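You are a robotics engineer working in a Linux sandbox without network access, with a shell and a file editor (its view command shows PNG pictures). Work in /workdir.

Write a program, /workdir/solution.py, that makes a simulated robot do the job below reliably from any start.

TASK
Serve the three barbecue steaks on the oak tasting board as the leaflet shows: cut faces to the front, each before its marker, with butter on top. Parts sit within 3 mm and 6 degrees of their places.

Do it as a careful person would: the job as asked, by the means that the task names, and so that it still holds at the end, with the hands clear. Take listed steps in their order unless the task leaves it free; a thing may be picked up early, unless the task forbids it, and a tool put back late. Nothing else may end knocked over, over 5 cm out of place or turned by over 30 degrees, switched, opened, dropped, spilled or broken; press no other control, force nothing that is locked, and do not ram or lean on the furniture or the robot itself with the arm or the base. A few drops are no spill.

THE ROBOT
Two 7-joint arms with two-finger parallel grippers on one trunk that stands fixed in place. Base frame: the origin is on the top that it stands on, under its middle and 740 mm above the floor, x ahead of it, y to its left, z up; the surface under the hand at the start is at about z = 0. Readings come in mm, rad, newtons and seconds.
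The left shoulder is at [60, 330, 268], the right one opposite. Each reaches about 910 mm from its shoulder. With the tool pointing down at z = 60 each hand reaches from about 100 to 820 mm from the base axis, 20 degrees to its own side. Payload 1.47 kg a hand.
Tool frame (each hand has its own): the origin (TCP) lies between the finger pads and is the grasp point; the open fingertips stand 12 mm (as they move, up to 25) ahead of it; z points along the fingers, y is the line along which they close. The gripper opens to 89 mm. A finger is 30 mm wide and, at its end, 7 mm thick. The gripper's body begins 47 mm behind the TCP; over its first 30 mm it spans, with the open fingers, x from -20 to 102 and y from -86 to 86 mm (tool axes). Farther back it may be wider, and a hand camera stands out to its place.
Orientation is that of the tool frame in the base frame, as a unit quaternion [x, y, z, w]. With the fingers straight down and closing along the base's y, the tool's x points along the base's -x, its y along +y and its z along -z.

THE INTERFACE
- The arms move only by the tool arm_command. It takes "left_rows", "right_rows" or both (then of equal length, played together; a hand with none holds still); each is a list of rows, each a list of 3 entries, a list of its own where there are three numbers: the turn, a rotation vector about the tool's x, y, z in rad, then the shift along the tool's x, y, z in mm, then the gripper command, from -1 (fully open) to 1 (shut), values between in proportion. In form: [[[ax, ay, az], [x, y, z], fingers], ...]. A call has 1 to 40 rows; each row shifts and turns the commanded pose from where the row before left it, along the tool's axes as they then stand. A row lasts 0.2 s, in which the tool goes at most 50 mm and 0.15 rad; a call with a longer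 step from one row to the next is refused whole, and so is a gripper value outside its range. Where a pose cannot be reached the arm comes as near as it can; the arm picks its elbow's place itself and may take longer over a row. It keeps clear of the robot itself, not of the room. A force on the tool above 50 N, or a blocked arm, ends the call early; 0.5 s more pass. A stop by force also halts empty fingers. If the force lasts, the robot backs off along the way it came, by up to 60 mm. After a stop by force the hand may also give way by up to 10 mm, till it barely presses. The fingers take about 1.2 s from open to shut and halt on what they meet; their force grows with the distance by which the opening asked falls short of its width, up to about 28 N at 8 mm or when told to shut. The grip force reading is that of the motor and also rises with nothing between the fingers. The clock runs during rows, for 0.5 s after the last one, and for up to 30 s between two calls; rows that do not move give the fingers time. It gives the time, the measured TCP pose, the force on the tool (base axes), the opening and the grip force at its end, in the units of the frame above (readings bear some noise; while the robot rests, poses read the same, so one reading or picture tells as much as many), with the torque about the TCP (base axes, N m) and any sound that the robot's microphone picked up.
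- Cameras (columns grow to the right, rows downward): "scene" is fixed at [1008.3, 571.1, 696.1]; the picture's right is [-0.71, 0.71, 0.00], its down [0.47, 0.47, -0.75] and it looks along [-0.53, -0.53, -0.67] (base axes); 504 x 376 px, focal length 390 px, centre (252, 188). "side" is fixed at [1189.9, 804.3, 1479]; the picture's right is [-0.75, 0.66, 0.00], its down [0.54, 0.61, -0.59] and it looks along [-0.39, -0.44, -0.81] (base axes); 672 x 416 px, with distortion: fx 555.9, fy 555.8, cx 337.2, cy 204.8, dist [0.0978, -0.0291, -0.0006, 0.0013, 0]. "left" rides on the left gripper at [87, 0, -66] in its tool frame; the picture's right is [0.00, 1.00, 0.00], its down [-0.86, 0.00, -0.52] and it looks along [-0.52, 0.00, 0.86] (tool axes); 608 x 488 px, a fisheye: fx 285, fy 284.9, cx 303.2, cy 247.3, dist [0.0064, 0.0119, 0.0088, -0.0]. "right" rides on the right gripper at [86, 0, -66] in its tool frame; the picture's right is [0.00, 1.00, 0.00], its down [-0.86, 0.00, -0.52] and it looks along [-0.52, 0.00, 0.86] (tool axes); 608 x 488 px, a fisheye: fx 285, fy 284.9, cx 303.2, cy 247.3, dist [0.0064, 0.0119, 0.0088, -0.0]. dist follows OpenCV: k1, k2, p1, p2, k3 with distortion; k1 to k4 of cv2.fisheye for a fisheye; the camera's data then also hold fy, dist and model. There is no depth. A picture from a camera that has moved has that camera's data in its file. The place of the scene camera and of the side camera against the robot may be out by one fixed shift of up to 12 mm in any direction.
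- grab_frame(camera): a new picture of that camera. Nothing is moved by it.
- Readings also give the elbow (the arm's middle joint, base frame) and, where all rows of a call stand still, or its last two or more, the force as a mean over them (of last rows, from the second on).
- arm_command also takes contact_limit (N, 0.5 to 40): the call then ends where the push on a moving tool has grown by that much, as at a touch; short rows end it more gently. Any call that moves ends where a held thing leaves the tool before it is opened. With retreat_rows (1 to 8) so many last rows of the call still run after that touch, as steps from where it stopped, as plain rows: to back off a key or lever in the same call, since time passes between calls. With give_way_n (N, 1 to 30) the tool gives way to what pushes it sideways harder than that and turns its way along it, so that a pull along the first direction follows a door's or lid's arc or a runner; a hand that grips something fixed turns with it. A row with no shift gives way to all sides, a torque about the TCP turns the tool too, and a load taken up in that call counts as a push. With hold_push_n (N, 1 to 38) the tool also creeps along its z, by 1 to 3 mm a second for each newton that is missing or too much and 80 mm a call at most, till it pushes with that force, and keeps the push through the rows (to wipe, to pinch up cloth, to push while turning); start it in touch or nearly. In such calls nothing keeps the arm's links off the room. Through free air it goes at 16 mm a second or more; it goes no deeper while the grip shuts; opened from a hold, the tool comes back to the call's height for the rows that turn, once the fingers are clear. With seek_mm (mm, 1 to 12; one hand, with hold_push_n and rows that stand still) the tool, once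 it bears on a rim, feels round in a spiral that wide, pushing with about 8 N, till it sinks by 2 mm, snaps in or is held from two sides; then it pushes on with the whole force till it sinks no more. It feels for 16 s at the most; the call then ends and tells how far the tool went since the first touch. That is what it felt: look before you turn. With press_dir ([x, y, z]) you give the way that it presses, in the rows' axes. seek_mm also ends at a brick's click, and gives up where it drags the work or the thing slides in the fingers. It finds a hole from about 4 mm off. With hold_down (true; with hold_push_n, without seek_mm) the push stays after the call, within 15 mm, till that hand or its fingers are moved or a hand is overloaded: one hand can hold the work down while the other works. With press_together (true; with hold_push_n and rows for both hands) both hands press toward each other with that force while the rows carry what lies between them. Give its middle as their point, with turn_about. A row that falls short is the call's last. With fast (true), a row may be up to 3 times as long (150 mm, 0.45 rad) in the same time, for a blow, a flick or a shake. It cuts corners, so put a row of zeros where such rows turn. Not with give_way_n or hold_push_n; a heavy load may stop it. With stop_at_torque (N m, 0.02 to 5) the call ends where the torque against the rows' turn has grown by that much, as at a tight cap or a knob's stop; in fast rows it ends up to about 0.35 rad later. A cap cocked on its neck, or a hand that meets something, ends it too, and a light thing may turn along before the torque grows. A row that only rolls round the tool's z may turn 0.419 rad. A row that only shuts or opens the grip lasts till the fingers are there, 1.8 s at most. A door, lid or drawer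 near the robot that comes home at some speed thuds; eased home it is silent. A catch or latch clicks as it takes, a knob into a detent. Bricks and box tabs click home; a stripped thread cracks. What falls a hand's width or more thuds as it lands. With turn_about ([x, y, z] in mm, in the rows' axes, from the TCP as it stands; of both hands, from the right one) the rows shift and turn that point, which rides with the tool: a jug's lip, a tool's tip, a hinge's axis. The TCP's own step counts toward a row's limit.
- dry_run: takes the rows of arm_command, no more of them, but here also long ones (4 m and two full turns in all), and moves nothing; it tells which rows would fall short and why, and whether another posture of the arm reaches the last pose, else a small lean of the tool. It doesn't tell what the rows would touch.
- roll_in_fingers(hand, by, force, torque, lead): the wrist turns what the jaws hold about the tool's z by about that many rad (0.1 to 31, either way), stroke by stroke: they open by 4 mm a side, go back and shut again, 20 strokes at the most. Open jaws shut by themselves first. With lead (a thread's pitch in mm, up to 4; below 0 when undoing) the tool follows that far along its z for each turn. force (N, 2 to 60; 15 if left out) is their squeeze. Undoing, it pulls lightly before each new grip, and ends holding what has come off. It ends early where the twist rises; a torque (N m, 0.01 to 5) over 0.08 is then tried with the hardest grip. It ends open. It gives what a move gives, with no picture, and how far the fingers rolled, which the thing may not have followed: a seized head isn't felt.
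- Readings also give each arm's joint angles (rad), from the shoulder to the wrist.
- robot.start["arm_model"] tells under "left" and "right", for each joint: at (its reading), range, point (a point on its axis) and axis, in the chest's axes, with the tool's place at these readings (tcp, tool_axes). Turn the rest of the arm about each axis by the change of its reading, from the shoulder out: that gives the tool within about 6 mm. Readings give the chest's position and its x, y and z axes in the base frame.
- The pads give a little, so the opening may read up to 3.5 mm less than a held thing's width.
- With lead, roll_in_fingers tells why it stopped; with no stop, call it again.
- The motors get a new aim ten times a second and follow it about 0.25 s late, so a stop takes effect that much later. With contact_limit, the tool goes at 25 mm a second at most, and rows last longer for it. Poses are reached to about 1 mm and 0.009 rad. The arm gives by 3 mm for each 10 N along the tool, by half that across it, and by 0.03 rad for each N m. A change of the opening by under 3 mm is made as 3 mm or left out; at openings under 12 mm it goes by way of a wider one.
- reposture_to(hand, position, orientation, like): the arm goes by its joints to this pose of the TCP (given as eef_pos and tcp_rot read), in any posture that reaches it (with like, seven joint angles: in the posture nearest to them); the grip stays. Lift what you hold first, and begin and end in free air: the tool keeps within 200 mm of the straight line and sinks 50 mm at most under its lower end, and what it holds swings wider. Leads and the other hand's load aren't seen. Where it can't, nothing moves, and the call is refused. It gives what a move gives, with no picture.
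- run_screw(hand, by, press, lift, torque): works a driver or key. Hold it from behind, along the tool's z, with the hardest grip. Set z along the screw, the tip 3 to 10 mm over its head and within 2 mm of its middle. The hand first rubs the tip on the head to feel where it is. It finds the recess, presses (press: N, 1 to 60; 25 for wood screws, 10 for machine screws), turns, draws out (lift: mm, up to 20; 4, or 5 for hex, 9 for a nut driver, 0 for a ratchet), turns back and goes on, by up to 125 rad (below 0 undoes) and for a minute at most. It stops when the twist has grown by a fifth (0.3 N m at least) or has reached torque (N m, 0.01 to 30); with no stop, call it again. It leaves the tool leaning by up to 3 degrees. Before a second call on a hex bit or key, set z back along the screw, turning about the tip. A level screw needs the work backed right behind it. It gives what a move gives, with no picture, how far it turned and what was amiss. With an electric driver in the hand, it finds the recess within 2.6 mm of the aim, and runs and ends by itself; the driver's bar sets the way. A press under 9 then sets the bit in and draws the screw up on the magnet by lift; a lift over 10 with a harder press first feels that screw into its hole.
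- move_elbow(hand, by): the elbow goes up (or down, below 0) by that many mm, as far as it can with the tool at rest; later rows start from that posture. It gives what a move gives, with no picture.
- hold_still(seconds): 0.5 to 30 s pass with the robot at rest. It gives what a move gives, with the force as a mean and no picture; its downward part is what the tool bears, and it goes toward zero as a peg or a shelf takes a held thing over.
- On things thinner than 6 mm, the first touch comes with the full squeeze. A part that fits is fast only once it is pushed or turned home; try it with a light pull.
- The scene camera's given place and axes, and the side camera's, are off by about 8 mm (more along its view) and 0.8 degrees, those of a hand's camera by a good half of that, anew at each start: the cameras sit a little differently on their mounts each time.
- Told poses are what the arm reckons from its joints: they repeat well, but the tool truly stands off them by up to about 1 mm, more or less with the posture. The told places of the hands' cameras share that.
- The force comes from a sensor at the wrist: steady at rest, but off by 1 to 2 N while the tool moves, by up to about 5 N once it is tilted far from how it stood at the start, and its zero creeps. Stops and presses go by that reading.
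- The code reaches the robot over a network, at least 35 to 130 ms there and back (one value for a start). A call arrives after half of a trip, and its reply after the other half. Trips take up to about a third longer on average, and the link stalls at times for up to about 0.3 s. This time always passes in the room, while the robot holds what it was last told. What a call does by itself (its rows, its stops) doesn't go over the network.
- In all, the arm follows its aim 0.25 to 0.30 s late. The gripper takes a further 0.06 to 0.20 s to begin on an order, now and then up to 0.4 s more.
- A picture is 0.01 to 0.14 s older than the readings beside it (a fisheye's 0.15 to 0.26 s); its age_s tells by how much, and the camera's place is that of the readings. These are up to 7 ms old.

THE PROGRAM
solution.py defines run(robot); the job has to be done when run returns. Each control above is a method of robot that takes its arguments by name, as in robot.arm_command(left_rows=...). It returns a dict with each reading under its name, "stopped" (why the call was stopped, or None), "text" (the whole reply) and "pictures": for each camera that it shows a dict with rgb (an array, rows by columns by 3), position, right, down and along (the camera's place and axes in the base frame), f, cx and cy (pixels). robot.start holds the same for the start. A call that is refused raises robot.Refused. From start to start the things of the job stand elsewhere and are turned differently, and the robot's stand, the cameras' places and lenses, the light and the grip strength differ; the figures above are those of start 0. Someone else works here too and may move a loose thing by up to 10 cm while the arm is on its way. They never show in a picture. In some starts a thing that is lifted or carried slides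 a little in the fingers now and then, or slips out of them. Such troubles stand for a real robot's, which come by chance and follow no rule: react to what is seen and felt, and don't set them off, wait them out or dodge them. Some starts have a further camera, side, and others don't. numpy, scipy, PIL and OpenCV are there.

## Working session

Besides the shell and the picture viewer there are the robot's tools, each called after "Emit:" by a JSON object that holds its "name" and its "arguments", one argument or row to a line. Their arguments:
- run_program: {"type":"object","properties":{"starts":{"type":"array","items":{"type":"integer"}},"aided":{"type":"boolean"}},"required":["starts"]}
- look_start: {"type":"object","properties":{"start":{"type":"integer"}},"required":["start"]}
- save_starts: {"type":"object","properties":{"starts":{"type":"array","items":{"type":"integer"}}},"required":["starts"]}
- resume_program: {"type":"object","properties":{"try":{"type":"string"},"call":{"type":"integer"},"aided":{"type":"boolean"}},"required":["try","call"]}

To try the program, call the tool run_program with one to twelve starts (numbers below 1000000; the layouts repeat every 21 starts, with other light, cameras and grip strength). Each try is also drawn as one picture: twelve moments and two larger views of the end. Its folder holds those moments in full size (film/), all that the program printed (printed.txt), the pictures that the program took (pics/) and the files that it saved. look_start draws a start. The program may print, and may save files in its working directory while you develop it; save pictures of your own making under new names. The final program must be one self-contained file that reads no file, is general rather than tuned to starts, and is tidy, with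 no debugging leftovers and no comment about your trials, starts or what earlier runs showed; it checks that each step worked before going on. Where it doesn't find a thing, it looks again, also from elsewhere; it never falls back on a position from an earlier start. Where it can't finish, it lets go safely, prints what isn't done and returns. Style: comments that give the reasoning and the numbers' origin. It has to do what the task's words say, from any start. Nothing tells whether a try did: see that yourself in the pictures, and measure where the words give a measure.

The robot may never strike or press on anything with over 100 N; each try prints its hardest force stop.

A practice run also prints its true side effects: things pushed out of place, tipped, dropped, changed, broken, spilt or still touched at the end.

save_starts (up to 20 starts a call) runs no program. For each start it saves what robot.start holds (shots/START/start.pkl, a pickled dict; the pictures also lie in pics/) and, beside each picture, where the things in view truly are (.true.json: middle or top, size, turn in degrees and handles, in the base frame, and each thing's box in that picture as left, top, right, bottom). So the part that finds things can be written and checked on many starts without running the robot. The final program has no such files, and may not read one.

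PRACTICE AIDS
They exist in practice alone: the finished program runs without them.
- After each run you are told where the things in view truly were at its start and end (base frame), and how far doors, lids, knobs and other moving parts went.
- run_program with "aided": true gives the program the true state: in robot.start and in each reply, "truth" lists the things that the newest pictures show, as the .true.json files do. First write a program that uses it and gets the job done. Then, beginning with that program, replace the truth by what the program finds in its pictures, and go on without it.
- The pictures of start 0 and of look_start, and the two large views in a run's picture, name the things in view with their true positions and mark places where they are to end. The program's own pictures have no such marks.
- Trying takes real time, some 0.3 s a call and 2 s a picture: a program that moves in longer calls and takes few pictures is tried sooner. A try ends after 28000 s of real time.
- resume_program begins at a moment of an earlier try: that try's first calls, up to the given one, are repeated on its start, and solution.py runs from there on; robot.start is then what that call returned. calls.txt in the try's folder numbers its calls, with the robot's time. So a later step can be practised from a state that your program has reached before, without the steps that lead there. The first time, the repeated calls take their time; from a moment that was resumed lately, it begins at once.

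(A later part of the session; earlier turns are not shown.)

```bash
cd /workdir && cat src/c_vision.py src/d_arm.py
```

```text
# ---------------------------------------------------------------- pictures

COARSE = 3  # pictures are searched at a third of their resolution


class View:
    """A picture from a hand's fisheye camera, with the tool's pose at that moment."""

    def __init__(self, picture, arm):
        self.rgb = np.asarray(picture["rgb"], np.uint8)
        self.size = np.array(self.rgb.shape[1::-1])
        self.focal = np.array([picture["f"], picture.get("fy", picture["f"])])
        self.centre = np.array([picture["cx"], picture["cy"]])
        self.dist = picture["dist"]
        self.arm, self.tool, self.loaded = arm, arm.pose, bool(arm.load)
        self.hand = Thing("hand", hand_shape(round(arm.opening), seen=True), arm.pose)
        self.coarse = cv2.blur(self.rgb, (COARSE, COARSE))[1::COARSE, 1::COARSE]

    @property
    def eye(self):
        return self.tool @ self.arm.mount

    def bend(self, angle):
        square, (k1, k2, k3, k4) = angle * angle, self.dist
        return 1 + square * (k1 + square * (k2 + square * (k3 + square * k4)))

    def pixels(self, local):
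        off_axis = np.hypot(local[..., 0], local[..., 1]) + 1e-9
        angle = np.arctan2(off_axis, local[..., 2])
        return local[..., :2] * (angle * self.bend(angle) / off_axis)[..., None] * self.focal + self.centre

    def project(self, points):
        return self.pixels(moved(inv(self.eye), points))

    def inside(self, pixels):
        """Which pixels lie within the lens's circle and above the gripper's body, which fills the lowest rows."""
        return ((pixels > 5) & (pixels < self.size - [6, 68])).all(-1) & (norm(pixels - self.centre, axis=-1) < 1.05 * self.focal[0])

    def cell(self, pixels):
        """The index of the coarse cell for each pixel."""
        column, row = np.moveaxis((np.clip(pixels, 0, self.size - 3) + 0.5).astype(int) // COARSE, -1, 0)
        return row * self.coarse.shape[1] + column

    def balance(self, things):
        """Finds the picture's colour cast as the commonest misfit of the large surfaces."""
        points = np.mgrid[150:710:12, -700:700:12, 0:1].reshape(3, -1).T
        points = points[self.inside(self.project(points))]
        _, _, colours = first_hits(self.eye[:3, 3], points, [self.hand] + things)
        large = np.isin(colours, [COLOUR[name] for name in ("table", "oak", "pine", "tray")])
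        misfit = tone(self.coarse.reshape(-1, 3)[self.cell(self.project(points[large]))]) - TYPICAL[colours[large]]
        scaled = misfit / [0.3, 0.04, 0.04]
        near = np.exp(-0.5 * cdist(scaled[::8], scaled, "sqeuclidean"))
        # The table is grey and everything else here is warmer, so bluer misfits get the benefit of doubt.
        best = (near.sum(1) * np.exp(3 * (misfit[::8, 2] - misfit[::8, 1]))).argmax()
        self.cast = near[best] @ misfit / near[best].sum()
        self.codes = self.encode(self.coarse).ravel()

    def encode(self, rgb):
        """Cells of balanced tone. Red is the first channel to overflow, which must not turn white into cyan."""
        tones = tone(rgb) - self.cast
        full = rgb[..., 0] > 248
        tones[full] = np.clip(tones[full], [-9, 0, -9], [9, 9, 0])
        return tone_cell(tones)

    def expect(self, things):
        """Sets, for each coarse cell, how far off the known things are and how well they explain it."""
        pixels = np.stack(np.meshgrid(*[np.arange(1, n, COARSE) for n in self.size]), -1).reshape(-1, 2)
        bent = norm((pixels - self.centre) / self.focal, axis=1) + 1e-9
        angle = bent / self.bend(bent / self.bend(bent))
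        local = np.c_[(pixels - self.centre) / self.focal * (np.sin(angle) / bent)[:, None], np.cos(angle)]
        self.depth, _, colours = first_hits(self.eye[:3, 3], moved(self.eye, local), [self.hand] + things)
        # The leaflet shows pictures of the very things that are looked for, and the cloth has their red.
        self.depth[~self.inside(pixels) | np.isin(colours, [COLOUR["paper"], COLOUR["cloth"]])] = 0
        self.background = np.logaddexp(LIKELY[colours, self.codes], LIKELY[COLOUR["unknown"], self.codes] - 1)


def first_hits(eye, points, things):
    """For the ray through each point: how far it goes, and the thing (by index) and colour that it meets."""
    rays = unit(points - eye)
    nearest, who, colour = np.full(len(rays), np.inf), np.full(len(rays), -1), np.full(len(rays), COLOUR["floor"])

    def passing(centre, radius, among):
        along = rays[among] @ (centre - eye)
        return among[(norm(centre - eye) ** 2 - along ** 2 < radius ** 2) & (along > -radius)]

    for index, thing in enumerate(things):
        near = passing(thing.centre, thing.shape.radius, np.arange(len(rays)))
        for solid in thing.shape.solids if len(near) else ():
            close = passing(moved(thing.pose, solid.middle), solid.radius, near)
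            if len(close):
                distance = solid.entry((eye - thing.pose[:3, 3]) @ thing.pose[:3, :3], rays[close] @ thing.pose[:3, :3])
                first = distance < nearest[close]
                nearest[close[first]], who[close[first]], colour[close[first]] = distance[first], index, solid.colour
    return nearest, who, colour


def paint(shape, poses, views):
    """For each pose: how much better than the background the shape explains its pixels, and their number."""
    merit, area = np.zeros((2, len(poses)))
    for view in views:
        local = inv(view.eye) @ poses
        turns = local[:, :3, :3].transpose(0, 2, 1)
        points = shape.skin @ turns + local[:, None, :3, 3]
        facing = -np.sum(points * (shape.normals @ turns), axis=2)
        pose, point = np.nonzero(facing > 0)
        distance, cells = norm(points[pose, point], axis=1), view.cell(view.pixels(points[pose, point]))
        size = facing[pose, point] / distance ** 3 * (distance < view.depth[cells] + 8) * (shape.spacing * view.focal[0]) ** 2
        odds = np.clip(LIKELY[shape.colours[point], view.codes[cells]] - view.background[cells], -3, 3)
        merit += np.bincount(pose, size * odds, len(poses))
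        area += np.bincount(pose, size, len(poses))
    return merit, area


class Edges:
    """Points about 3 pixels apart on the edges that a thing should show in a view."""

    def __init__(self, thing, view, others):
        self.view, eye, shape = view, view.eye[:3, 3], thing.shape
        local_eye = moved(inv(thing.pose), eye)
        if shape.rims:
            # Of a board, only the edges of its top face: those at its foot are blurred by shadows.
            loops = [oblong(*np.ptp(shape.corners, axis=0)[:2], BOARD_TOP)] + [rim[::-1] for rim in shape.rims]
            lines = np.vstack([np.stack([loop, np.roll(loop, -1, 0)], 1) for loop in loops])
            pieces = [(lines, np.cross(lines[:, 1] - lines[:, 0], Z), True)]
        else:
            pieces = [(*solid.creases(local_eye, thing.pose[2, :3]), True) for solid in shape.bulk]
            for solid in shape.bulk:
                lines = solid.outline(local_eye)
                pieces.append((lines, lines[:, 0] - solid.middle, False))
        lines, outward = (np.vstack([piece[k] for piece in pieces]) for k in (0, 1))
        crease = np.repeat([piece[2] for piece in pieces], [len(piece[0]) for piece in pieces])
        across = np.cross(lines[:, 1] - lines[:, 0], lines[:, 0] - local_eye)
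        lengths = norm(across, axis=1) / norm(lines.mean(1) - local_eye, axis=1) ** 2 * view.focal[0]
        ends = np.cumsum(np.r_[0, lengths])
        stations = np.arange(1.5, ends[-1], max(3, ends[-1] / 500))
        line = np.searchsorted(ends, stations) - 1
        share = ((stations - ends[line]) / lengths[line])[:, None]
        points = moved(thing.pose, lines[line, 0] * (1 - share) + lines[line, 1] * share)
        normals = unit(across * np.sign((across * outward).sum(1))[:, None])[line] @ thing.pose[:3, :3].T
        pixels = view.project(points)
        steps = view.project(points + normals) - pixels
        scale = norm(steps, axis=1)  # pixels for each mm
        scene = [thing, view.hand] + [other for other in others if other is not thing]
        margin = normals * (1.5 / scale)[:, None]
        depth, who, colour = first_hits(eye, np.vstack([points - margin, points + margin]), scene)
        (owner, behind), (inner, outer) = np.split(who, 2), np.split(colour, 2)
        foremost = np.minimum(*np.split(depth, 2)) > norm(points - eye, axis=1) - 6 - 8 / scale
        keep = view.inside(pixels) & (owner == 0) & (behind != 1) & foremost & ((inner != outer) | crease[line])
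        self.points, self.normals, self.pixels, self.scale = points[keep], normals[keep], pixels[keep], scale[keep]
        self.directions, self.inner, self.outer = unit(steps[keep]), inner[keep], outer[keep]
        self.hidden = np.sum(view.inside(pixels) & (owner > 1))
        self.shaded = view.loaded and not shape.rims

    def search(self, reach):
        """Looks across each edge for the picture's own; sets where it is (mm outward) and how clear."""
        offsets = np.arange(-reach - 4, reach + 4.1, 0.5)
        along = self.directions[:, None, ::-1] * [1, -1]
        line = self.pixels[:, None] + offsets[:, None] * self.directions[:, None]
        profile = np.mean([cv2.remap(self.view.rgb, np.float32(line + side * along), None, cv2.INTER_CUBIC)
                           for side in (-1, 0, 1)], axis=0)
        slope = gaussian_filter1d(profile, 1.2, axis=1, order=1) * 2
        # A wall is darker than the top beside it, unless that is in the hand's shadow; any other edge has the
        # thing's colour on its inner side.
        crease = (self.inner == self.outer)[:, None]
        strength = np.where(crease & (not self.shaded), -slope.sum(2) / 1.73, norm(slope, axis=2))
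        codes = self.view.encode(profile)
        own = np.tanh((LIKELY[self.inner[:, None], codes] - LIKELY[self.outer[:, None], codes]) / 3)
        own = gaussian_filter1d(own, 1.5, axis=1)
        fitting = np.where(crease, 1, np.clip(0.4 + np.roll(own, 5, 1) - np.roll(own, -5, 1), 0.05, 1))
        peak = (strength >= np.roll(strength, 1, 1)) & (strength > np.roll(strength, -1, 1)) & (abs(offsets) <= reach)
        merit = peak * np.sqrt(np.maximum(strength, 0)) * fitting * np.exp(-0.5 * (offsets / reach) ** 2)
        best, rows = merit[:, 1:-1].argmax(1) + 1, np.arange(len(merit))
        a, b, c = (strength[rows, best + k] for k in (-1, 0, 1))
        self.found = (offsets[best] + 0.25 * np.clip((a - c) / np.minimum(a - 2 * b + c, -1e-6), -2, 2)) / self.scale
        self.weight = np.clip((b * peak[rows, best] - 3) / 10, 0, 1) * fitting[rows, best]


def fit(thing, views, others, slack, reaches=(6, 4, 2.5, 2), frame=None):
    """Moves a thing till its edges lie on those in the views; gives the share of them that do.

    slack is how far its pose may be out, along (mm) and about (degrees) the axes of frame.
    """
    frame = shift(*thing.centre) if frame is None else frame
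    start, change = thing.pose, np.zeros(6)
    stiffness = np.diag(1 / np.r_[slack[:3], np.radians(slack[3:])] ** 2)
    share = 0
    for reach in reaches:
        edges = [Edges(thing, view, others) for view in views]
        hidden, edges = sum(e.hidden for e in edges), [e for e in edges if len(e.points)]
        if not edges:
            return 0
        for e in edges:
            e.search(reach)
        points, normals, scale, found, weight = (np.concatenate([getattr(e, name) for e in edges])
                                                 for name in ("points", "normals", "scale", "found", "weight"))
        normals = normals @ frame[:3, :3]
        arms = moved(inv(frame), points) - change[:3]
        slopes = np.c_[normals, np.cross(arms, normals)] * scale[:, None]
        step = np.zeros(6)
        for width in (reach, reach / 2, reach / 4, reach / 4):
            miss = found * scale - slopes @ step
            trust = weight / (1 + (miss / width) ** 2)
            step = np.linalg.solve(slopes.T * trust @ slopes + stiffness,
                                   slopes.T * trust @ (found * scale) - stiffness @ change)
        change = np.r_[change[:3] + step[:3], turn_of(turn(step[3:]) @ turn(change[3:]))]
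        thing.pose = frame @ shift(*change[:3]) @ turn(change[3:]) @ inv(frame) @ start
        share = np.sum(weight * np.exp(-miss ** 2)) / (len(miss) + hidden / 3 + 10)  # a glimpse proves little
    return share


def calibrate(arm, views, board, others):
    """Finds how a hand's camera sits from views of the board at several turns of the wrist."""
    seen = []
    for view in views:
        copy = Thing("board", board.shape, board.pose)
        share = fit(copy, [view], others, (8, 8, 6, 1, 1, 1), (12, 9, 6, 4, 3, 2, 2))
        seen.append((view.tool, inv(view.eye) @ copy.pose, share))

    def misses(x):
        mount, pose = MOUNT @ shift(*x[:3]) @ turn(x[3:6]), board.pose @ shift(*x[6:9]) @ turn(x[9:])
        errors = [inv(pose) @ tool @ mount @ relative for tool, relative, _ in seen]
        # The joints place the tool within 0.4 mm; the board lies flat on the top, which is at z = 0.
        return np.concatenate([np.r_[e[:3, 3] / [0.4, 0.4, 0.4], turn_of(e) / 0.004] for e in errors]
                              + [[pose[2, 3] / 0.5], pose[2, :2] / 0.004, x[:3] / 10, x[3:6] / 0.02])

    result = least_squares(misses, np.zeros(12), x_scale="jac")
    x = result.x
    arm.mount = MOUNT @ shift(*x[:3]) @ turn(x[3:6])
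    board.pose = board.pose @ shift(*x[6:9]) @ turn(x[9:])
    return min(share for _, _, share in seen) > 0.4 and abs(result.fun).max() < 6


# ---------------------------------------------------------------- the arms

OPEN = 89.0
# The camera on its stalk as the robot's description gives it; the survey finds how it really sits.
MOUNT = shift(86.6, 0, -66) @ about(Y, -31.2) @ about(Z, 90)
# The upper arm is about 47 mm thick round these points (along it, toward the other arm): it bulges at the shoulder.
UPPER_ARM = np.array([(along, share * min(72, 115 - 0.39 * along)) for along in range(0, 291, 14) for share in (0, 0.5, 1)])


class Arm:
    """One arm with its gripper and camera."""

    def __init__(self, robot, side):
        self.robot, self.side = robot, side
        self.sign = 1 if side == "left" else -1
        self.model = {key: np.array(value, float) for key, value in robot.start["arm_model"][side].items()}
        self.chest = shift(*robot.start["chest position"])
        self.chest[:3, :3] = np.transpose(robot.start["chest axes"])
        self.shoulder = moved(self.chest, self.model["point"][0])
        self.home = shift(430, 470 * self.sign, 310) @ turn(Z * (self.bearing([430, 470 * self.sign]) + pi)) @ DOWN
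        self.mount = MOUNT
        self.asked = OPEN
        self.load, self.held = None, None  # the part in the fingers and its pose in the tool's frame
        self.fence = np.array([[0, 0, 1e4]])  # points near the shoulder that the upper arm has to keep off
        self.shunned = []  # poses of the tool at which a grip went wrong
        self.solved = {}
        self.note(robot.start)
        self.aim, self.readings = self.pose, 1

    def note(self, reply):
        self.pose = shift(*reply[self.side + "_eef_pos"])
        self.pose[:3, :3] = Rotation.from_quat(reply[self.side + "_tcp_rot"]).as_matrix()
        self.joints = np.array(reply[self.side + "_joint angles"])
        self.force = np.array(reply[self.side + "_wrist_force"])  # dev
        self.opening = reply[self.side + "_opening"]
        self.squeeze = reply[self.side + "_finger_force"]  # dev
        self.stopped = reply["stopped"]
        if self.load:
            self.load.pose = self.pose @ self.held

    def track(self, reply):
        """Rows add to the commanded pose, which is not told; it is estimated as a running mean of the readings,
        because the joints stick a few tenths of a mm off it at random."""
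        self.note(reply)
        self.readings = 1 if self.stopped or gap(self.aim, self.pose)[0] > 3 else min(self.readings + 1, 5)
        self.aim = between(self.aim, self.pose, 1 / self.readings)

    def bearing(self, place):
        return atan2(place[1] - self.shoulder[1], place[0] - self.shoulder[0])

    def chain(self, joints):
        """The tool's pose, and a point and direction of each joint's axis."""
        frame, points, axes = self.chest, [], []
        for angle, point, axis in zip(joints - self.model["at"], self.model["point"], self.model["axis"]):
            points.append(moved(frame, point))
            axes.append(frame[:3, :3] @ axis)
            link = turn(axis * angle)
            link[:3, 3] = point - link[:3, :3] @ point
            frame = frame @ link
        tool = shift(*self.model["tcp"])
        tool[:3, :3] = self.model["tool_axes"].T
        return frame @ tool, np.array(points), np.array(axes)

    def posture(self, pose):
        """Joint angles for a pose, or None where it is out of reach."""
        key = tuple(np.round(np.r_[pose[:3, 3] / 6, pose[:3, 2] * 50]))
        if key not in self.solved:
            self.solved[key] = self.reach_for(pose[:3, 3], pose[:3, 2])
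        if self.solved[key] is None:
            return None
        joints, tool = self.solved[key]
        roll = atan2(pose[:3, 0] @ tool[:3, 1], pose[:3, 0] @ tool[:3, 0])
        way = np.sign(self.model["axis"][6] @ self.model["tool_axes"][2])
        return np.r_[joints[:6], wrapped(roll * way)]

    def reach_for(self, place, direction):
        """Damped least squares on the joints that set the tool's place and direction. The elbow is kept high, and
        turned a little inward as the arm stretches, which lifts the upper arm's bulge off the leaflet's corner."""
        free = [0, 1, 3, 4, 5]
        joints = np.array([-self.sign * self.bearing(place), 0, 0, 2, 0, 1.2, 0])
        for _ in range(30):
            joints[2] = -0.5 * max(joints[1], 0)
            tool, points, axes = self.chain(joints)
            miss = np.r_[place - tool[:3, 3], 200 * (direction - tool[:3, 2])]
            if norm(miss) < 1:
                low, high = self.model["range"].T
                # The arm is straight with its wrist 649 mm from the shoulder; the wrist flips where joint 6 is zero.
                easy = norm(points[4] - self.shoulder) < 638 and joints[5] > 0.25
                return (joints, tool) if easy and np.all((joints > low + 0.15) & (joints < high - 0.15)) else None
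            slope = np.c_[np.cross(axes, tool[:3, 3] - points), 200 * np.cross(axes, tool[:3, 2])]
            slope[1] -= 0.5 * slope[2] * (joints[1] > 0)
            step = np.linalg.solve(slope[free] @ slope[free].T + 100 * np.eye(5), slope[free] @ miss)
            joints[free] += step * min(1, 0.5 / norm(step))
        return None

    def elbow_room(self, joints):
        """How far the upper arm stays from the fence."""
        _, points, axes = self.chain(joints)
        inward = -axes[1] * np.sign(axes[1, 1]) * self.sign
        return cdist(points[0] + UPPER_ARM @ [unit(points[2] - points[0]), inward], self.fence).min() - 47

    def reaches(self, pose, back=0.9):
        """Whether a pose is in easy reach. The last joint ends at 3.05 rad, the other arm needs its room, and the
        upper arm may lean only so many rad toward the wall behind the robot."""
        joints = self.posture(pose)
        return (joints is not None and abs(joints[6]) < 2.75 and self.sign * pose[1, 3] > -290 and joints[1] > -back
                and (joints[1] < 0.3 or self.elbow_room(joints) > 3))

    def drift(self, joints, poses):
        """The joint angles at the end of a way, as the robot finds them: by the least change at each step."""
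        for pose in poses:
            for _ in range(2):
                tool, points, axes = self.chain(joints)
                slope = np.c_[np.cross(axes, tool[:3, 3] - points), 1000 * axes]
                miss = np.r_[pose[:3, 3] - tool[:3, 3], 1000 * turn_of(pose @ inv(tool))]
                joints = joints + slope @ np.linalg.solve(slope.T @ slope + 100 * np.eye(6), miss)
        return joints

    def line(self, start, end):
        """Poses about 10 mm apart from here to a pose, turning the way round that the last joint allows."""
        tilts = [swing(-Z, pose[:3, 2]) for pose in (start, end)]
        level = [turn(-tilt) @ pose @ DOWN for tilt, pose in zip(tilts, (start, end))]
        yaws = [atan2(pose[1, 0], pose[0, 0]) for pose in level]
        expected = self.sign * (self.posture(end)[6] - self.joints[6]) + self.bearing(end[:3, 3]) - self.bearing(start[:3, 3])
        spin = expected + wrapped(yaws[1] - yaws[0] - expected)
        way, tip = end[:3, 3] - start[:3, 3], tilts[1] - tilts[0]
        count = 2 + int(max(norm(way) / 10, np.hypot(spin, norm(tip)) / 0.08))
        return np.array([shift(*start[:3, 3] + s * way) @ turn(tilts[0] + s * tip) @ turn(Z * (yaws[0] + s * spin)) @ DOWN
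                         for s in np.linspace(0, 1, count)])

    @staticmethod
    def paced(way, pace):
        """The poses of the rows along a way, at so many mm and at most 8 degrees a row."""
        steps = np.array([gap(a, b) for a, b in zip(way, way[1:])])
        effort = np.cumsum(np.r_[0, (steps / [pace, 8]).max(1) + 1e-6])
        if effort[-1] < 0.005:
            return []
        # Fast moves speed up and slow down over two rows, so that nothing is jerked in the fingers.
        top = 3 if pace > 5 else 1
        count = ceil(effort[-1]) + top - 1
        speeds = np.minimum(np.minimum(np.arange(count) + 1, count - np.arange(count)), top)
        stations = np.interp(np.cumsum(speeds) / speeds.sum() * effort[-1], effort, np.arange(len(way))) - 1e-9
        return [between(way[int(s)], way[int(s) + 1], s % 1) for s in stations]

    def row(self, step):
        return [turn_of(step).tolist(), step[:3, 3].tolist(), float(1 - 2 * self.asked / OPEN)]

    def play(self, poses, **options):
        """Runs one row for each pose; False if the robot stopped on the way."""
        for first in range(0, len(poses), 40):
            part = poses[first:first + 40]
            rows = [self.row(inv(a) @ b) for a, b in zip([self.aim] + part, part)]
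            reply = self.robot.arm_command(**{self.side + "_rows": rows}, **options)
            self.aim = part[-1]
            self.track(reply)
            if self.stopped:
                return False
        return True

    def fly(self, poses):
        """Plays rows that lead through free air."""
        if not self.play(poses):
            raise Trouble(f"the {self.side} arm {self.stopped}")

    def glide(self, goal, pace):
        """A short straight move."""
        self.fly(self.paced([self.aim, goal], pace))

    def rise(self, height):
        """Lifts the tool, at first very gently."""
        self.fly([shift(z=z) @ self.aim for z in (1, 3, 7, *range(13, ceil(height), 10), height)])

    def feel(self, depth, force, step):
        """Goes down in rows of so many mm and stops at a touch; True if there was none."""
        count = max(1, ceil(abs(depth) / step))
        return self.play([shift(z=-depth * k / count) @ self.aim for k in range(1, count + 1)], contact_limit=force)

    def seek(self, radius):
        """Has the robot feel round for a hole under what it holds."""
        self.track(self.robot.arm_command(**{self.side + "_rows": [self.row(np.eye(4))] * 3}, hold_push_n=6,
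                                          seek_mm=radius, press_dir=(-self.pose[2, :3]).tolist()))
        self.aim, self.readings = self.pose, 1

    def trim(self, goal, point, within):
        """Nudges the tool till the readings put a point that rides on it over where it is at the goal."""
        for _ in range(4):
            miss = (moved(goal, point) - moved(self.pose, point)) * [1, 1, 0]
            if norm(miss) < within:
                break
            self.glide(shift(*0.75 * miss) @ self.aim, 5)

    def grip(self, width):
        self.asked = width
        self.play([self.aim] * 3)

    def picture(self):
        # A fisheye picture is up to 0.26 s old, so the arm has to have rested that long.
        self.note(self.robot.hold_still(seconds=0.5))
        return View(self.robot.grab_frame(camera=self.side)["pictures"][self.side], self)

    def reposture(self, pose, joints):
        self.note(self.robot.reposture_to(hand=self.side, position=pose[:3, 3].tolist(), like=joints.tolist(),
                                          orientation=Rotation.from_matrix(pose[:3, :3]).as_quat().tolist()))
        self.aim, self.readings = self.pose if self.stopped else pose, 1
        if self.stopped:
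            raise Trouble(f"the {self.side} arm {self.stopped}")

    def travel(self, up, across, down):
        """Plays three stretches of rows. The elbow wanders on the way, so it is set halfway across, if need be, to
        arrive in the planned posture; in small steps, because the tool sags while the joints turn."""
        half = len(across) // 2
        before, after = up + across[:half], across[half:] + down
        if after:
            planned, arrival = self.posture(after[-1]), self.drift(self.joints, before + after)
            tight = self.elbow_room(arrival) < 35 or abs(arrival[6]) > 2.7 or arrival[1] < -0.5 or arrival[5] < 0.3
            if abs(planned - arrival)[2] > (0.15 if tight else 0.55):
                middle = (before or [self.aim])[-1]
                self.fly(before)
                before, wanted = [], self.drift(planned, after[-2::-1] + [middle])
                for joints in np.linspace(self.joints, wanted, ceil(abs(wanted - self.joints)[2] / 0.3) + 1)[1:]:
                    self.reposture(middle, joints)
        self.fly(before + after)
```

```bash
cd /workdir && cat src/e_search.py; head -c 2500 src/a_colours.py
```

```text
# ---------------------------------------------------------------- finding things

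class Kind(Shape):
    """A sort of thing: its shape, the ways it may lie, and how many turns about its axis leave it the same."""

    def __init__(self, name, solids, attitudes=(), fold=1, rims=()):
        super().__init__(solids, rims)
        self.name, self.fold = name, fold
        self.attitudes = [np.eye(4)] + [about(axis, angle) for axis, angle in attitudes]

    def tumbles(self):
        """Attitudes 45 degrees apart, for a part that has fallen and may lean anyhow."""
        rolls = range(0, 360 // self.fold, 45) if self.fold else [0]
        return [about(X, tilt) @ about(Z, roll) for tilt in (45, 90, 135) for roll in rolls] + [np.eye(4), about(X, 180)]

    def equivalents(self, pose):
        """The poses that look the same as this one."""
        count = self.fold or 24
        return np.array([pose @ about(Z, 360 * k / count) for k in range(count)])

    def off(self, pose, goal):
        """How far, in mm at its middle and in degrees, a thing of this kind is from a goal."""
        distance = norm(moved(pose, self.middle) - moved(goal, self.middle))
        if self.fold == ROUND:
            return distance, lean(inv(goal) @ pose)
        return distance, min(gap(pose, same)[1] for same in self.equivalents(goal))


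ROUND = 0  # as a fold: the same at every turn
BOARD = Kind("board", board(), rims=RIMS)
LEAFLET = Kind("leaflet", leaflet())
TRAYS = [Kind("pine tray", pine_tray()), Kind("white tray", white_tray())]
DISH = Kind("dish", dish(), [], 2)
STEAKS = [Kind(f"{name} steak", steak(name), [(Y, 90), (Y, -90), (X, 180)]) for name in ("rare", "medium", "well")]
BUTTER = Kind("butter", butter(), [(X, 40), (X, 90)], ROUND)
MARKERS = [Kind(f"{name} marker", marker(colour), [(X, 90)], 2)
           for name, colour in (("rare", "red"), ("medium", "pink"), ("well", "brown"))]
DIPS = [Kind(f"{name} dip", dip(cup, filling), [(X, 20), (X, 90)], ROUND) for name, cup, filling in
        (("barbecue", "green", "barbecue"), ("chili", "white", "chili"), ("horseradish", "orange", "cream"))]
BOTTLE = Kind("bottle", bottle(), [(X, 90), (Y, 90)], 2)
MILL = Kind("mill", mill(), [(X, 91)], ROUND)
BRUSH = Kind("brush", brush(), [(X, 87.5)], ROUND)
# Things of one shape are looked for together and then told apart by their colours.
FAMILIES = [[BOARD], [LEAFLET], TRAYS[:1], TRAYS[1:], [DISH], STEAKS, [BUTTER], [BOTTLE], [MILL], [BRUSH], DIPS, MARKERS]
LARGE, TALL = [BOARD, LEAFLET, *TRAYS], [BOTTLE, MILL, BRUSH]
EVERYWHERE = (180, -660), (760, 660)
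RANDOM = np.random.default_rng(0)


def ground(places, things):
    """The height of the topmost known surface at each place."""
    sky = np.array([500, 0, 1e6])
    points = np.c_[places[:, :2], np.zeros(len(places))]
    return norm(points - sky, axis=1) - first_hits(sky, points, things)[0]


def best_views(views, place, count):
    """The nearest views that show a place clear of the fingers."""
    def shows(view):
        return view.inside(view.project(place)) and first_hits(view.eye[:3, 3], place[None], [view.hand])[1][0] < 0

    return sorted(filter(shows, views), key=lambda view: norm(view.eye[:3, 3] - place))[:count]


def plan(views, points, colours):
    """How far the views agree that each point shows one of these colours, as log odds against the background."""
    total, count = np.zeros((2, len(points)))
    for view in views:
        cells = view.cell(view.project(points))
        seen = norm(points - view.eye[:3, 3], axis=1) < np.minimum(view.depth[cells] + 8, 650)
        total += seen * np.clip(LIKELY[np.c_[colours], view.codes[cells]].max(0) - view.background[cells], -3, 3)
        count += seen
    return (total - 2) / (count + 1)


def wide_area(views, colour, low, high, border):
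    """The largest area of a colour, as a list with one slab; empty if it is no larger than a part."""
    grid = np.mgrid[0:900:6, -900:900:6, 0:1][..., 0].transpose(1, 2, 0) + max(high / 2, 0) * Z
    odds = plan(views, grid.reshape(-1, 3), [COLOUR[colour]]).reshape(grid.shape[:2])
    areas, _ = label(binary_opening(odds > 0.5, np.ones((3, 3))))
    sizes = np.bincount(areas[areas > 0], minlength=1)
    if sizes.max() * 6 ** 2 < 90 ** 2:
        return []
    outline = cv2.convexHull(np.float32(grid[maximum_filter(areas == sizes.argmax(), 1 + border // 3), :2]))
    return [slab(colour, cv2.approxPolyDP(outline, 5, True)[:, 0], low, high)]


def seeds(kind, views, known, region):
    """Places at which the views agree on a patch of the kind's colours, the clearest first."""
    (low, high), step = region, 12 if kind in LARGE else 4
    grid = np.mgrid[low[0]:high[0]:step, low[1]:high[1]:step].transpose(1, 2, 0)
    places = grid.reshape(-1, 2)
    floor, found = ground(places, known), []
    size = np.sort(kind.high - kind.low)[1] / step
    # One level is just over what lies there, the other near the top of a thing that stands in a holder.
    for level in (np.maximum(floor, 0) + 6, np.clip(floor, 0, 12) + 0.8 * kind.high[2]):
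        points = np.c_[places, level]
        odds = np.where(floor > -1, plan(views, points, np.unique(kind.colours)), -1).reshape(grid.shape[:2])
        patch = gaussian_filter(np.maximum(odds, -0.5), size / 6)
        patch -= 0.5 * np.maximum(gaussian_filter(odds, size), 0)  # wide areas of the colour are something else
        peaks = np.flatnonzero((patch == maximum_filter(patch, ceil(size))) & (patch > -0.3))
        found += [(patch.flat[i], points[i]) for i in peaks]
    chosen = []
    for _, place in sorted(found, key=lambda item: -item[0]):
        if all(norm(place[:2] - other[:2]) > size * step / 2 for other in chosen):
            chosen.append(place)
    return chosen


def turns(vectors):
    poses = np.tile(np.eye(4), (len(vectors), 1, 1))
    poses[:, :3, :3] = Rotation.from_rotvec(vectors).as_matrix()
    return poses


def settle(kind, attitude, wobble, seed, views, known):
    """The pose near a seed that best explains the colours: random tries, drawn ever closer round the best."""
    corners, count = moved(attitude, kind.corners - kind.middle), 200
    spread = np.ptp(corners[:, :2], axis=0).max() / 4
    # The leaflet stands at the back, to be read from the front.
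    yaws = RANDOM.normal(pi / 2, 0.2, (count, 1)) if kind is LEAFLET else RANDOM.uniform(-pi, pi, (count, 1))
    poses = turns(yaws * Z) @ attitude
    poses[:, :2, 3] = seed[:2] + RANDOM.normal(0, spread * 0.7, (count, 2))
    loose = kind not in LARGE
    floor = np.maximum(ground(poses[:, :3, 3], known), 0) * loose
    floor[::2] = np.minimum(floor[::2], 10)  # it may stand in a holder or pocket, not on it
    poses[:, 2, 3] = floor - corners[:, 2].min()
    for scale in (1, 0.6, 0.35, 0.2, 0):
        merit = paint(kind, poses @ shift(*-kind.middle), views)[0]
        best = np.argsort(-merit)[:8]
        if not scale:
            return poses[best[0]] @ shift(*-kind.middle), merit[best[0]]
        poses = np.tile(poses[best], (12, 1, 1))
        jitter = RANDOM.normal(0, scale, (len(poses), 6)) * (np.arange(len(poses)) >= 8)[:, None]
        poses[:, :3, :3] = turns(jitter[:, 3:] * [wobble * loose, wobble * loose, 0.3])[:, :3, :3] @ poses[:, :3, :3]
        poses[:, :3, 3] += jitter[:, :3] * [spread / 2, spread / 2, 3 * loose]


def spun(kind, pose, angle):
    """A pose turned about the thing's own axis."""
    return pose @ shift(*kind.middle) @ about(Z, angle) @ shift(*-kind.middle)


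def odds(thing, views):
    """Mean log odds, over the pixels that a thing should cover, that it is there."""
    merit, area = paint(thing.shape, thing.pose[None], views)
    return merit[0] / (area[0] + 100)


def candidates(kind, count, views, known, region, fallen):
    """Fitted guesses for a kind, each with a mark for how well edges and colours agree, and its views."""
    large = kind in LARGE
    slack = (30, 30, 0.3, 0.1, 0.1, 8) if large else (5, 5, 4, 15, 15, 10)
    for seed in seeds(kind, views, known, region)[:count + 3]:
        near = best_views(views, seed, 5)
        starts = [(attitude, 0.04) for attitude in kind.attitudes[:1] + kind.attitudes]
        starts += [(attitude, 0.25) for attitude in kind.tumbles() if fallen and not large]
        tries = sorted((settle(kind, *start, seed, near, known) for start in starts), key=lambda item: -item[1])
        poses = [pose for pose, merit in tries[:7 if fallen else 3] if merit > 0.6 * tries[0][1] or large]
        if kind is LEAFLET:  # the white arms beside it make its colour a poor guide along its width
            poses = [pose @ shift(x) for pose in poses for x in (-80, 0, 80)]
        for pose in poses:
            rough = Thing(kind.name, kind, pose)
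            fit(rough, near, known, slack, (32, 22, 14, 9, 6) if large else (7,))
            for angle in (0, 180) if kind.fold == 1 else (0,):
                thing = Thing(kind.name, kind, spun(kind, rough.pose, angle))
                share = fit(thing, near, known, slack, (5, 3, 2))
                # A tray's holder is small, so a tie goes to the usual way round, with the holder at the back.
                mark = share + 0.2 * odds(thing, near) + 0.03 * thing.pose[1, 0] * (kind in TRAYS)
                if share > (0.35 if large else 0.25) and mark > 0.55 and ground(thing.centre[None], known) > -1 \
                        and (large or moved(thing.pose, kind.corners)[:, 2].min() > -6):
                    yield mark, thing, near


def overlap(a, b):
    """Whether two guesses claim the same room."""
    return any(np.mean(q.outside(moved(p.pose, p.shape.skin)) < 1) > 0.25 for p, q in ((a, b), (b, a)))


def search(kinds, views, known, region=EVERYWHERE, fallen=False):
    """Looks for one thing of each kind in the list; gives those that it finds."""
    found = []
    for family in FAMILIES:
        wanted = [kind for kind in kinds if kind in family]
        if not wanted:
            continue
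        for view in views:
            view.expect(known + found)
        guesses = [guess for kind in dict.fromkeys(wanted)
                   for guess in candidates(kind, len(wanted), views, known + found, region, fallen)]
        best = []
        for _, thing, near in sorted(guesses, key=lambda guess: -guess[0]):
            if len(best) < len(wanted) and not any(overlap(thing, other) for other, _ in best):
                best.append((thing, near))
        namings = [[Thing(kind.name, kind, thing.pose) for kind, (thing, _) in zip(order, best)]
                   for order in itertools.permutations(wanted, len(best))]
        found += max(namings, key=lambda things: sum(odds(thing, near) for thing, (_, near) in zip(things, best)))
    return found


def refit(thing, views, things, seats=(), reaches=(8, 5, 3, 2)):
    """Fits a part anew and gives the share of its edges that were found.

    A free fit is unsure of height and tilt, so the part is taken to rest flat on a level top, or in one of the
    seats (each a pose, and whether a pocket holds it there), wherever that explains the views about as well.
    """
    others, before = [other for other in things if other is not thing], thing.pose
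    kind, share = thing.shape, fit(thing, views, others, (3, 3, 2, 6, 6, 4), reaches)
    up = max((same[:3, :3] @ attitude[2, :3] for same in kind.equivalents(thing.pose) for attitude in kind.attitudes),
             key=lambda direction: direction[2])
    flat = shift(*thing.centre) @ turn(swing(up, Z)) @ shift(*-thing.centre) @ thing.pose
    corners = moved(flat, (kind.corners - kind.middle) * 1.05 + kind.middle)
    foot = moved(flat, kind.corners)[:, 2].min()
    levels = ground(np.vstack([thing.centre, corners[corners[:, 2] < foot + 2]]), others)

    def resting(pose, pocket):
        guess = Thing(kind.name, kind, pose)
        if pocket:
            return fit(guess, views, others, (0.5, 0.5, 0.5, 1, 1, 0.6), (2.5, 2)), guess.pose
        return fit(guess, views, others, (3, 3, 0.05, 0.01, 0.01, 4), reaches[1:]), guess.pose

    rests = [(0.75 * share, thing.pose)]
    if up[2] > cos(radians(12)) and levels.max() - 1 < levels[0] < 12 and abs(foot - levels[0]) < 6:
        rests.append(resting(shift(z=levels[0] - foot) @ flat, False))
    for seat, pocket in seats:
        if np.all(np.less(kind.off(thing.pose, seat), (7, 12))):
            rests.append(resting(seat if pocket else shift(z=seat[2, 3] - flat[2, 3]) @ flat, pocket))
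        elif kind.off(before, seat)[0] < 3:
            rests.append(resting(seat if pocket else before, pocket))
    agreed, thing.pose = max(rests, key=lambda rest: rest[0])
    return max(agreed, share)


def flecked(thing, height, views):
    """Whether the butter's face at this height shows dark flecks; None if no view has it clear and near."""
    face = moved(thing.pose, np.vstack([circle(diameter, height) for diameter in np.arange(1, 18, 1.5)]))
    normal, darkest = unit(face.mean(0) - thing.centre), []
    for view in best_views(views, face.mean(0), 4):
        eye = view.eye[:3, 3]
        clear = np.all(first_hits(eye, face, [view.hand, thing])[1] == 1)
        if clear and normal @ unit(eye - thing.centre) > 0.45 and norm(eye - thing.centre) < 230:
            # Shadows shade the face smoothly; only the flecks are darker than their near surroundings.
            red = view.rgb[..., 0]
            around = cv2.morphologyEx(red, cv2.MORPH_CLOSE, np.ones((5, 5), np.uint8))
            column, row = np.round(view.project(face)).astype(int).T
            darkest.append(np.percentile(red[row, column] / np.maximum(around[row, column], 1), 2))
    log("flecks", height=height, darkest=darkest)
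    return min(darkest) < 0.9 if darkest else None


def turn_flecks_up(thing, views):
    """The butter looks the same either way up but for its flecks; turns its pose over if they say so."""
    if flecked(thing, 12, views) is not True and (flecked(thing, 0, views) or flecked(thing, 12, views) is False):
        thing.pose = thing.pose @ shift(z=12) @ about(X, 180)


# ---------------------------------------------------------------- colours

# How each material looks to a hand camera that is balanced to show the table as (150, 150, 150): its
# spread in tone, then colours along the line from its shaded side to its lit or glossy one.
PALETTE = {
    "unknown": (0.30, (30, 25, 20), (120, 90, 70), (230, 220, 210)),
    "floor": (0.04, (85, 66, 40), (135, 112, 78), (165, 150, 125)),
    "table": (0.025, (97, 89, 78), (151, 152, 152), (185, 189, 195)),
    "hand": (0.06, (20, 18, 14), (38, 35, 30), (60, 58, 55)),
    "oak": (0.04, (113, 80, 50), (192, 149, 104), (200, 167, 135)),
    "pine": (0.03, (129, 109, 81), (198, 177, 142), (229, 211, 182)),
    "tray": (0.025, (160, 156, 148), (212, 214, 210), (250, 255, 255)),
    "paper": (0.04, (160, 156, 152), (205, 205, 205), (245, 245, 250)),
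    "cloth": (0.07, (90, 30, 26), (150, 55, 55), (180, 90, 90)),
    "iron": (0.055, (12, 11, 9), (31, 31, 34), (54, 56, 63)),
    "crust": (0.075, (80, 42, 30), (101, 66, 54), (122, 104, 102)),
    "rare": (0.04, (130, 44, 41), (142, 57, 54), (142, 75, 68)),
    "medium": (0.03, (169, 101, 89), (184, 117, 105), (192, 133, 122)),
    "well": (0.025, (125, 100, 80), (140, 116, 97), (150, 128, 112)),
    "butter": (0.04, (150, 135, 73), (228, 228, 155), (232, 243, 195)),
    "red": (0.08, (95, 26, 18), (135, 50, 40), (185, 105, 95)),
    "pink": (0.04, (105, 58, 46), (138, 80, 70), (225, 152, 162)),
    "brown": (0.04, (57, 39, 22), (90, 70, 50), (136, 114, 100)),
    "green": (0.06, (58, 70, 54), (76, 96, 82), (100, 135, 132)),
    "barbecue": (0.06, (71, 32, 23), (78, 44, 36), (170, 168, 178)),
    "white": (0.035, (139, 120, 90), (185, 175, 160), (255, 255, 255)),
    "chili": (0.04, (165, 100, 66), (208, 121, 70), (222, 134, 78)),
    "orange": (0.06, (145, 66, 30), (165, 98, 68), (210, 160, 135)),
    "cream": (0.025, (190, 172, 152), (225, 217, 198), (245, 244, 232)),
    "sauce": (0.055, (62, 35, 27), (59, 47, 44), (115, 113, 114)),
    "label": (0.07, (26, 46, 40), (41, 61, 54), (60, 88, 86)),
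    "teal": (0.06, (36, 58, 52), (50, 88, 86), (75, 125, 130)),
    "walnut": (0.055, (54, 39, 30), (64, 53, 48), (90, 84, 82)),
    "bristle": (0.10, (103, 22, 13), (124, 35, 30), (160, 58, 55)),
    "handle": (0.035, (110, 86, 54), (140, 115, 78), (190, 165, 125)),
}
COLOUR = {name: index for index, name in enumerate(PALETTE)}
TONE_LOW, TONE_STEP, TONE_COUNT = map(np.array, ([-3, -0.9, -1.3], [0.125, 0.04, 0.04], [32, 64, 46]))
SHADE = np.
```

```bash
cd /workdir && cat src/f_plan.py
```

```text
# ---------------------------------------------------------------- planning

class Relief:
    """Heights of everything on the table, widened by 2, 8 and 16 mm for three grades of clearance."""

    CELL, LOW, HIGH = 2, np.array([100, -800]), np.array([800, 800])

    def __init__(self, things):
        grid = np.mgrid[self.LOW[0]:self.HIGH[0]:self.CELL, self.LOW[1]:self.HIGH[1]:self.CELL].transpose(1, 2, 0)
        heights = np.zeros(grid.shape[:2], np.float32)
        for thing in things:
            if thing.name != "table":
                low, high = np.sort(self.cells(moved(thing.pose, thing.shape.corners)), axis=0)[[0, -1]]
                window = np.s_[low[0]:high[0] + 1, low[1]:high[1] + 1]
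                tops = ground(grid[window].reshape(-1, 2), [thing]).reshape(heights[window].shape)
                heights[window] = np.maximum(heights[window], tops)
        self.heights = {radius: cv2.dilate(heights, cv2.getStructuringElement(cv2.MORPH_ELLIPSE, (radius + 1,) * 2))
                        for radius in (0, 2, 8, 16)}

    def cells(self, points):
        return ((np.clip(points[..., :2], self.LOW, self.HIGH - self.CELL) - self.LOW) / self.CELL + 0.5).astype(int)

    def under(self, points, radius):
        cells = self.cells(points)
        return self.heights[radius][cells[..., 0], cells[..., 1]]

    def room(self, poses, points, radius):
        """For each pose, how far the lowest of the points that ride on it is above the relief."""
        placed = np.float32(points) @ np.float32(poses[:, :3, :3].transpose(0, 2, 1)) + np.float32(poses[:, None, :3, 3])
        return (placed[..., 2] - self.under(placed, radius)).min(1)


@lru_cache(maxsize=None)
def hand_points(opening):
    """Points on the edges of the finger pads, and points on the rest of the hand."""
    def wire(solids, spacing):
        return np.vstack([np.linspace(a, b, ceil(norm(a - b) / spacing) + 1) for solid in solids for a, b in solid.edges])

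    solids = gripper(opening)
    rest = np.vstack([wire(solids[4:-1], 14)] + [solid.skin(18) for solid in solids[4:]])
    return np.unique(wire(solids[:4], 5), axis=0), rest[np.unique(rest // 6, axis=0, return_index=True)[1]]


class Grip:
    """A way to hold a part: between which faces (axis, width), where, and how far the fingertips may go past that."""

    def __init__(self, axis, width, height, depths, shut=None, cost=0.0):
        self.axis, self.width, self.centre, self.depths, self.cost = axis, width, height * Z, depths, cost
        self.soft = shut is not None
        self.shut = shut if self.soft else max(width - 8, 0)
        self.wide = max(width + 10, 16)

    def holds(self, opening):
        """Whether an opening shows that the jaws have halted on the part."""
        return (self.shut + 0.6 if self.soft else self.width - 2.5) < opening < self.width + 3

    def tools(self, both_ways):
        """Tool poses in the part's frame, pitched and shifted in steps, each with a cost for being unusual."""
        base = about(Z, 90) if self.axis is X else np.eye(4)
        poses, costs = [], []
        for flip, pitch, side, depth in itertools.product((0, 180)[:1 + both_ways], range(-120, 121, 15),
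                                                          (0, -5, 5, -10, 10), self.depths):
            poses.append(shift(*self.centre) @ base @ about(Z, flip) @ about(Y, pitch) @ DOWN
                         @ shift(side, 0, depth - fingertip(self.width)))
            costs.append(self.cost + abs(side) / 10 + self.depths.index(depth) / 2)
        return np.array(poses), np.array(costs)


# A deep grip lets a part slide a long way before it is lost, but the fingertips have to stay above the pocket or
# the dish's rim when the part is seated. Steak and butter dent from 7 N on, so the jaws are asked for only a little
# less than their width, which squeezes them with about 5 N. The later grips serve for parts that lie on their side.
GRIPS = {DISH: [Grip(X, 58, 14, (5, 3, 1))], BUTTER: [Grip(X, 24, 6, (3.5, 1.5, -0.5), shut=21)],
         BOTTLE: [Grip(Y, 32, 80, (9, 4, 0))] + [Grip(X, 56, height, (11, 7, 4), cost=0.7) for height in (50, 78, 22)],
         MILL: [Grip(X, 38, 74, (12, 6, -9)), Grip(X, 37, 49, (12, 8, 5), cost=0.3), Grip(X, 42, 12, (12, 8, 5), cost=1)],
         BRUSH: [Grip(X, 22, 118, (22, 14, 6)), Grip(X, 12, 62, (5, 3), cost=1)],
         **{kind: [Grip(X, 44, 20, (4.5, 2.5, 0.5), shut=41.4)] for kind in STEAKS},
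         **{kind: [Grip(Y, 4, 42, (14, 6, -1)), Grip(X, 46, 52, (2, 0, -2), cost=1)] for kind in MARKERS},
         **{kind: [Grip(X, 44, 23, (12, 9, 6))] for kind in DIPS}}


class Holds:
    """All ways to hold a part at any of some poses, with what they cost for leaning and for coming near things."""

    def __init__(self, kind, poses, others, lean_cost=0.5, alike=True):
        self.poses = np.array(poses)
        around = Relief(others)
        beside = Relief(others + [Thing(kind.name, kind, poses[0])]) if alike else around
        self.rise = 50 if np.ptp(moved(poses[0], kind.corners)[:, 2]) < 70 else 80
        self.styles, tools, costs = [], [], []
        for grip in GRIPS[kind]:
            local, unusual = grip.tools(kind.fold == 1)
            self.styles += [(grip, tool) for tool in local]
            tools.append(self.poses @ local[:, None])
            tilt = np.degrees(np.arccos(np.clip(-tools[-1][..., 2, 2], -1, 1)))
            cost = np.where(tilt < 62, unusual[:, None] / 2 + lean_cost * (tilt / 20 + (tilt / 50) ** 2), np.inf)
            (pads, rest), (shut_pads, _) = hand_points(grip.wide), hand_points(grip.width)
            for relief, points, radius, need, price in (
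                    (around, shut_pads, 2, 0.7, np.inf), (beside, pads, 2, 0.7, np.inf), (around, rest, 8, 5, np.inf),
                    (beside, rest, 0, 3, np.inf), (around, pads, 8, 0.7, 0.4), (around, rest, 16, 8, 0.6)):
                still = np.isfinite(cost)
                cost[still] += np.where(relief.room(tools[-1][still], points, radius) > need, 0, price)
            costs.append(cost)
        self.tools, self.costs, self.relief = np.vstack(tools), np.vstack(costs), around

    def best(self, arm, style):
        """The cost and the part's pose for the handiest way in which an arm can use a style."""
        least, pose = np.inf, None
        for k in np.argsort(self.costs[style]):
            cost, tool = self.costs[style, k], self.tools[style, k]
            if cost >= least:
                break
            if arm.reaches(tool) and arm.reaches(shift(z=self.rise) @ tool):
                joints = arm.posture(tool)
                cost += 0.06 * joints[6] ** 2 + max(0, 1 - arm.elbow_room(joints) / 15)
                cost += sum(np.all(np.less(gap(tool, failed), (15, 25))) for failed in arm.shunned)
                if cost < least and self.forearm_clear(arm.chain(joints)[1]):
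                    least, pose = cost, self.poses[k]
        return least, pose

    def forearm_clear(self, points):
        line = np.vstack([np.linspace(points[3], points[4], 12), points[5]])
        return self.relief.room(np.array([shift(x, y) for x in (-45, 45) for y in (-45, 45)]), line, 16).min() > 75


class Route:
    """One arm's cheapest way to take a part from one pose to another without changing its grip."""

    def __init__(self, thing, picks, places, arms, place=None):
        self.thing, self.place, self.cost = thing, place, np.inf
        bounds = picks.costs.min(1) + places.costs.min(1)
        for style in np.argsort(bounds):
            if bounds[style] + 0.3 >= self.cost:
                break
            for arm in arms:
                cost, start = picks.best(arm, style)
                more, goal = places.best(arm, style) if start is not None else (np.inf, None)
                if goal is not None:
                    cost += more + norm(start[:3, 3] - arm.shoulder) / 1000
                    if cost < self.cost:
                        self.cost, self.arm, self.style, self.start, self.goal = cost, arm, style, start, goal
                        self.grip, self.tool = picks.styles[style]

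    def plus(self, cost):
        self.cost += cost
        return self


def cheapest(routes):
    return min(routes, key=lambda route: route.cost)


def free_spots(kind, things, near):
    """Two level, empty places for a part, near a point; a tall part is kept a hand's width from all else."""
    spots = np.mgrid[330:680:25, -640:641:25].reshape(2, -1).T
    relief = Relief(things)

    def round_spots(radius):
        return spots[:, None] + np.vstack([circle(2 * r, 0)[:, :2] for r in np.linspace(5, radius, ceil(radius / 20))])

    foot, space = round_spots(np.ptp(kind.corners, axis=0).max() / 2 + 15), round_spots(135 if kind.high[2] > 70 else 80)
    level = relief.under(foot, 0).min(1)
    free = (relief.under(foot, 8).max(1) < level + 1) & (relief.under(space, 16).max(1) < 12)
    free &= ground(round_spots(90).reshape(-1, 2), things[:1]).reshape(len(spots), -1).min(1) > -1
    # An arm has the most ways to hold a part about 480 mm from its shoulder.
    stretch = abs(np.hypot(spots[:, 0] - 60, abs(spots[:, 1]) - 330) - 480)
    chosen = []
    for k in np.argsort(norm(spots - near[:2], axis=1) + stretch):
        if free[k] and len(chosen) < 2 and all(norm(spots[k] - spot[:2]) > 100 for spot in chosen):
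            chosen.append(np.r_[spots[k], level[k]])
    return chosen


def laid(kind, spot, attitude):
    """Poses at all headings for a part on a spot. One that will only fall into place there is let go 2 mm up."""
    corners = moved(attitude, kind.corners - kind.middle)
    height = 2 * (kind is BUTTER and lean(attitude) > 1) - corners[:, 2].min()
    flips = (0, 180) if lean(attitude) > 1 and kind.fold != 1 else (0,)
    return [shift(*spot + height * Z) @ about(Z, yaw) @ attitude @ about(Z, flip) @ shift(*-kind.middle)
            for yaw in range(0, 360, 30) for flip in flips]


REGRIP = 1.5  # what setting a part down and taking it again costs, as much as leaning the hand by 15 degrees


def detour(thing, picks, others, arms, goals=None, target=None):
    """The cheapest first leg of a way over free spots: on to the goals, or just out of the way if there are none."""
    kind, routes = thing.shape, []
    spots = free_spots(kind, others + [thing], thing.centre)
    if goals:
        spots += [spot for spot in free_spots(kind, others, target[:3, 3]) if all(norm(spot - old) > 100 for old in spots)]

    def leg(start, end):
        return Route(thing, start, end, arms)

    for spot in spots:
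        def at(attitude):
            return Holds(kind, laid(kind, spot, attitude), others, alike=False)

        def towards(onward):
            same = Holds(kind, kind.equivalents(onward.start), others) if onward.cost < np.inf else picks
            return leg(picks, same).plus(onward.cost + REGRIP)

        stands = kind not in (*MARKERS, BRUSH)
        # Butter is too low to be laid flat by a leaning hand, but it falls flat from 40 degrees.
        landings = [at(attitude) for attitude in kind.attitudes[:stands + (kind is BUTTER)]]
        finish = leg(landings[0], goals).cost + REGRIP if goals and stands else 0
        routes += [leg(picks, landing).plus(finish + k / 2) for k, landing in enumerate(landings)]
        if (lean(thing.pose) > 60 or not stands) and len(kind.attitudes) > 1:
            lying = at(kind.attitudes[2 if kind in (BUTTER, *DIPS) else 1])
            if goals:
                onward = [leg(lying, goals)] + [leg(lying, landing).plus(finish + 0.5) for landing in landings]
                routes.append(towards(cheapest(onward)))
            else:
                routes.append(leg(picks, lying).plus(REGRIP))
    return cheapest(routes or [leg(picks, picks).plus(np.inf)])
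```

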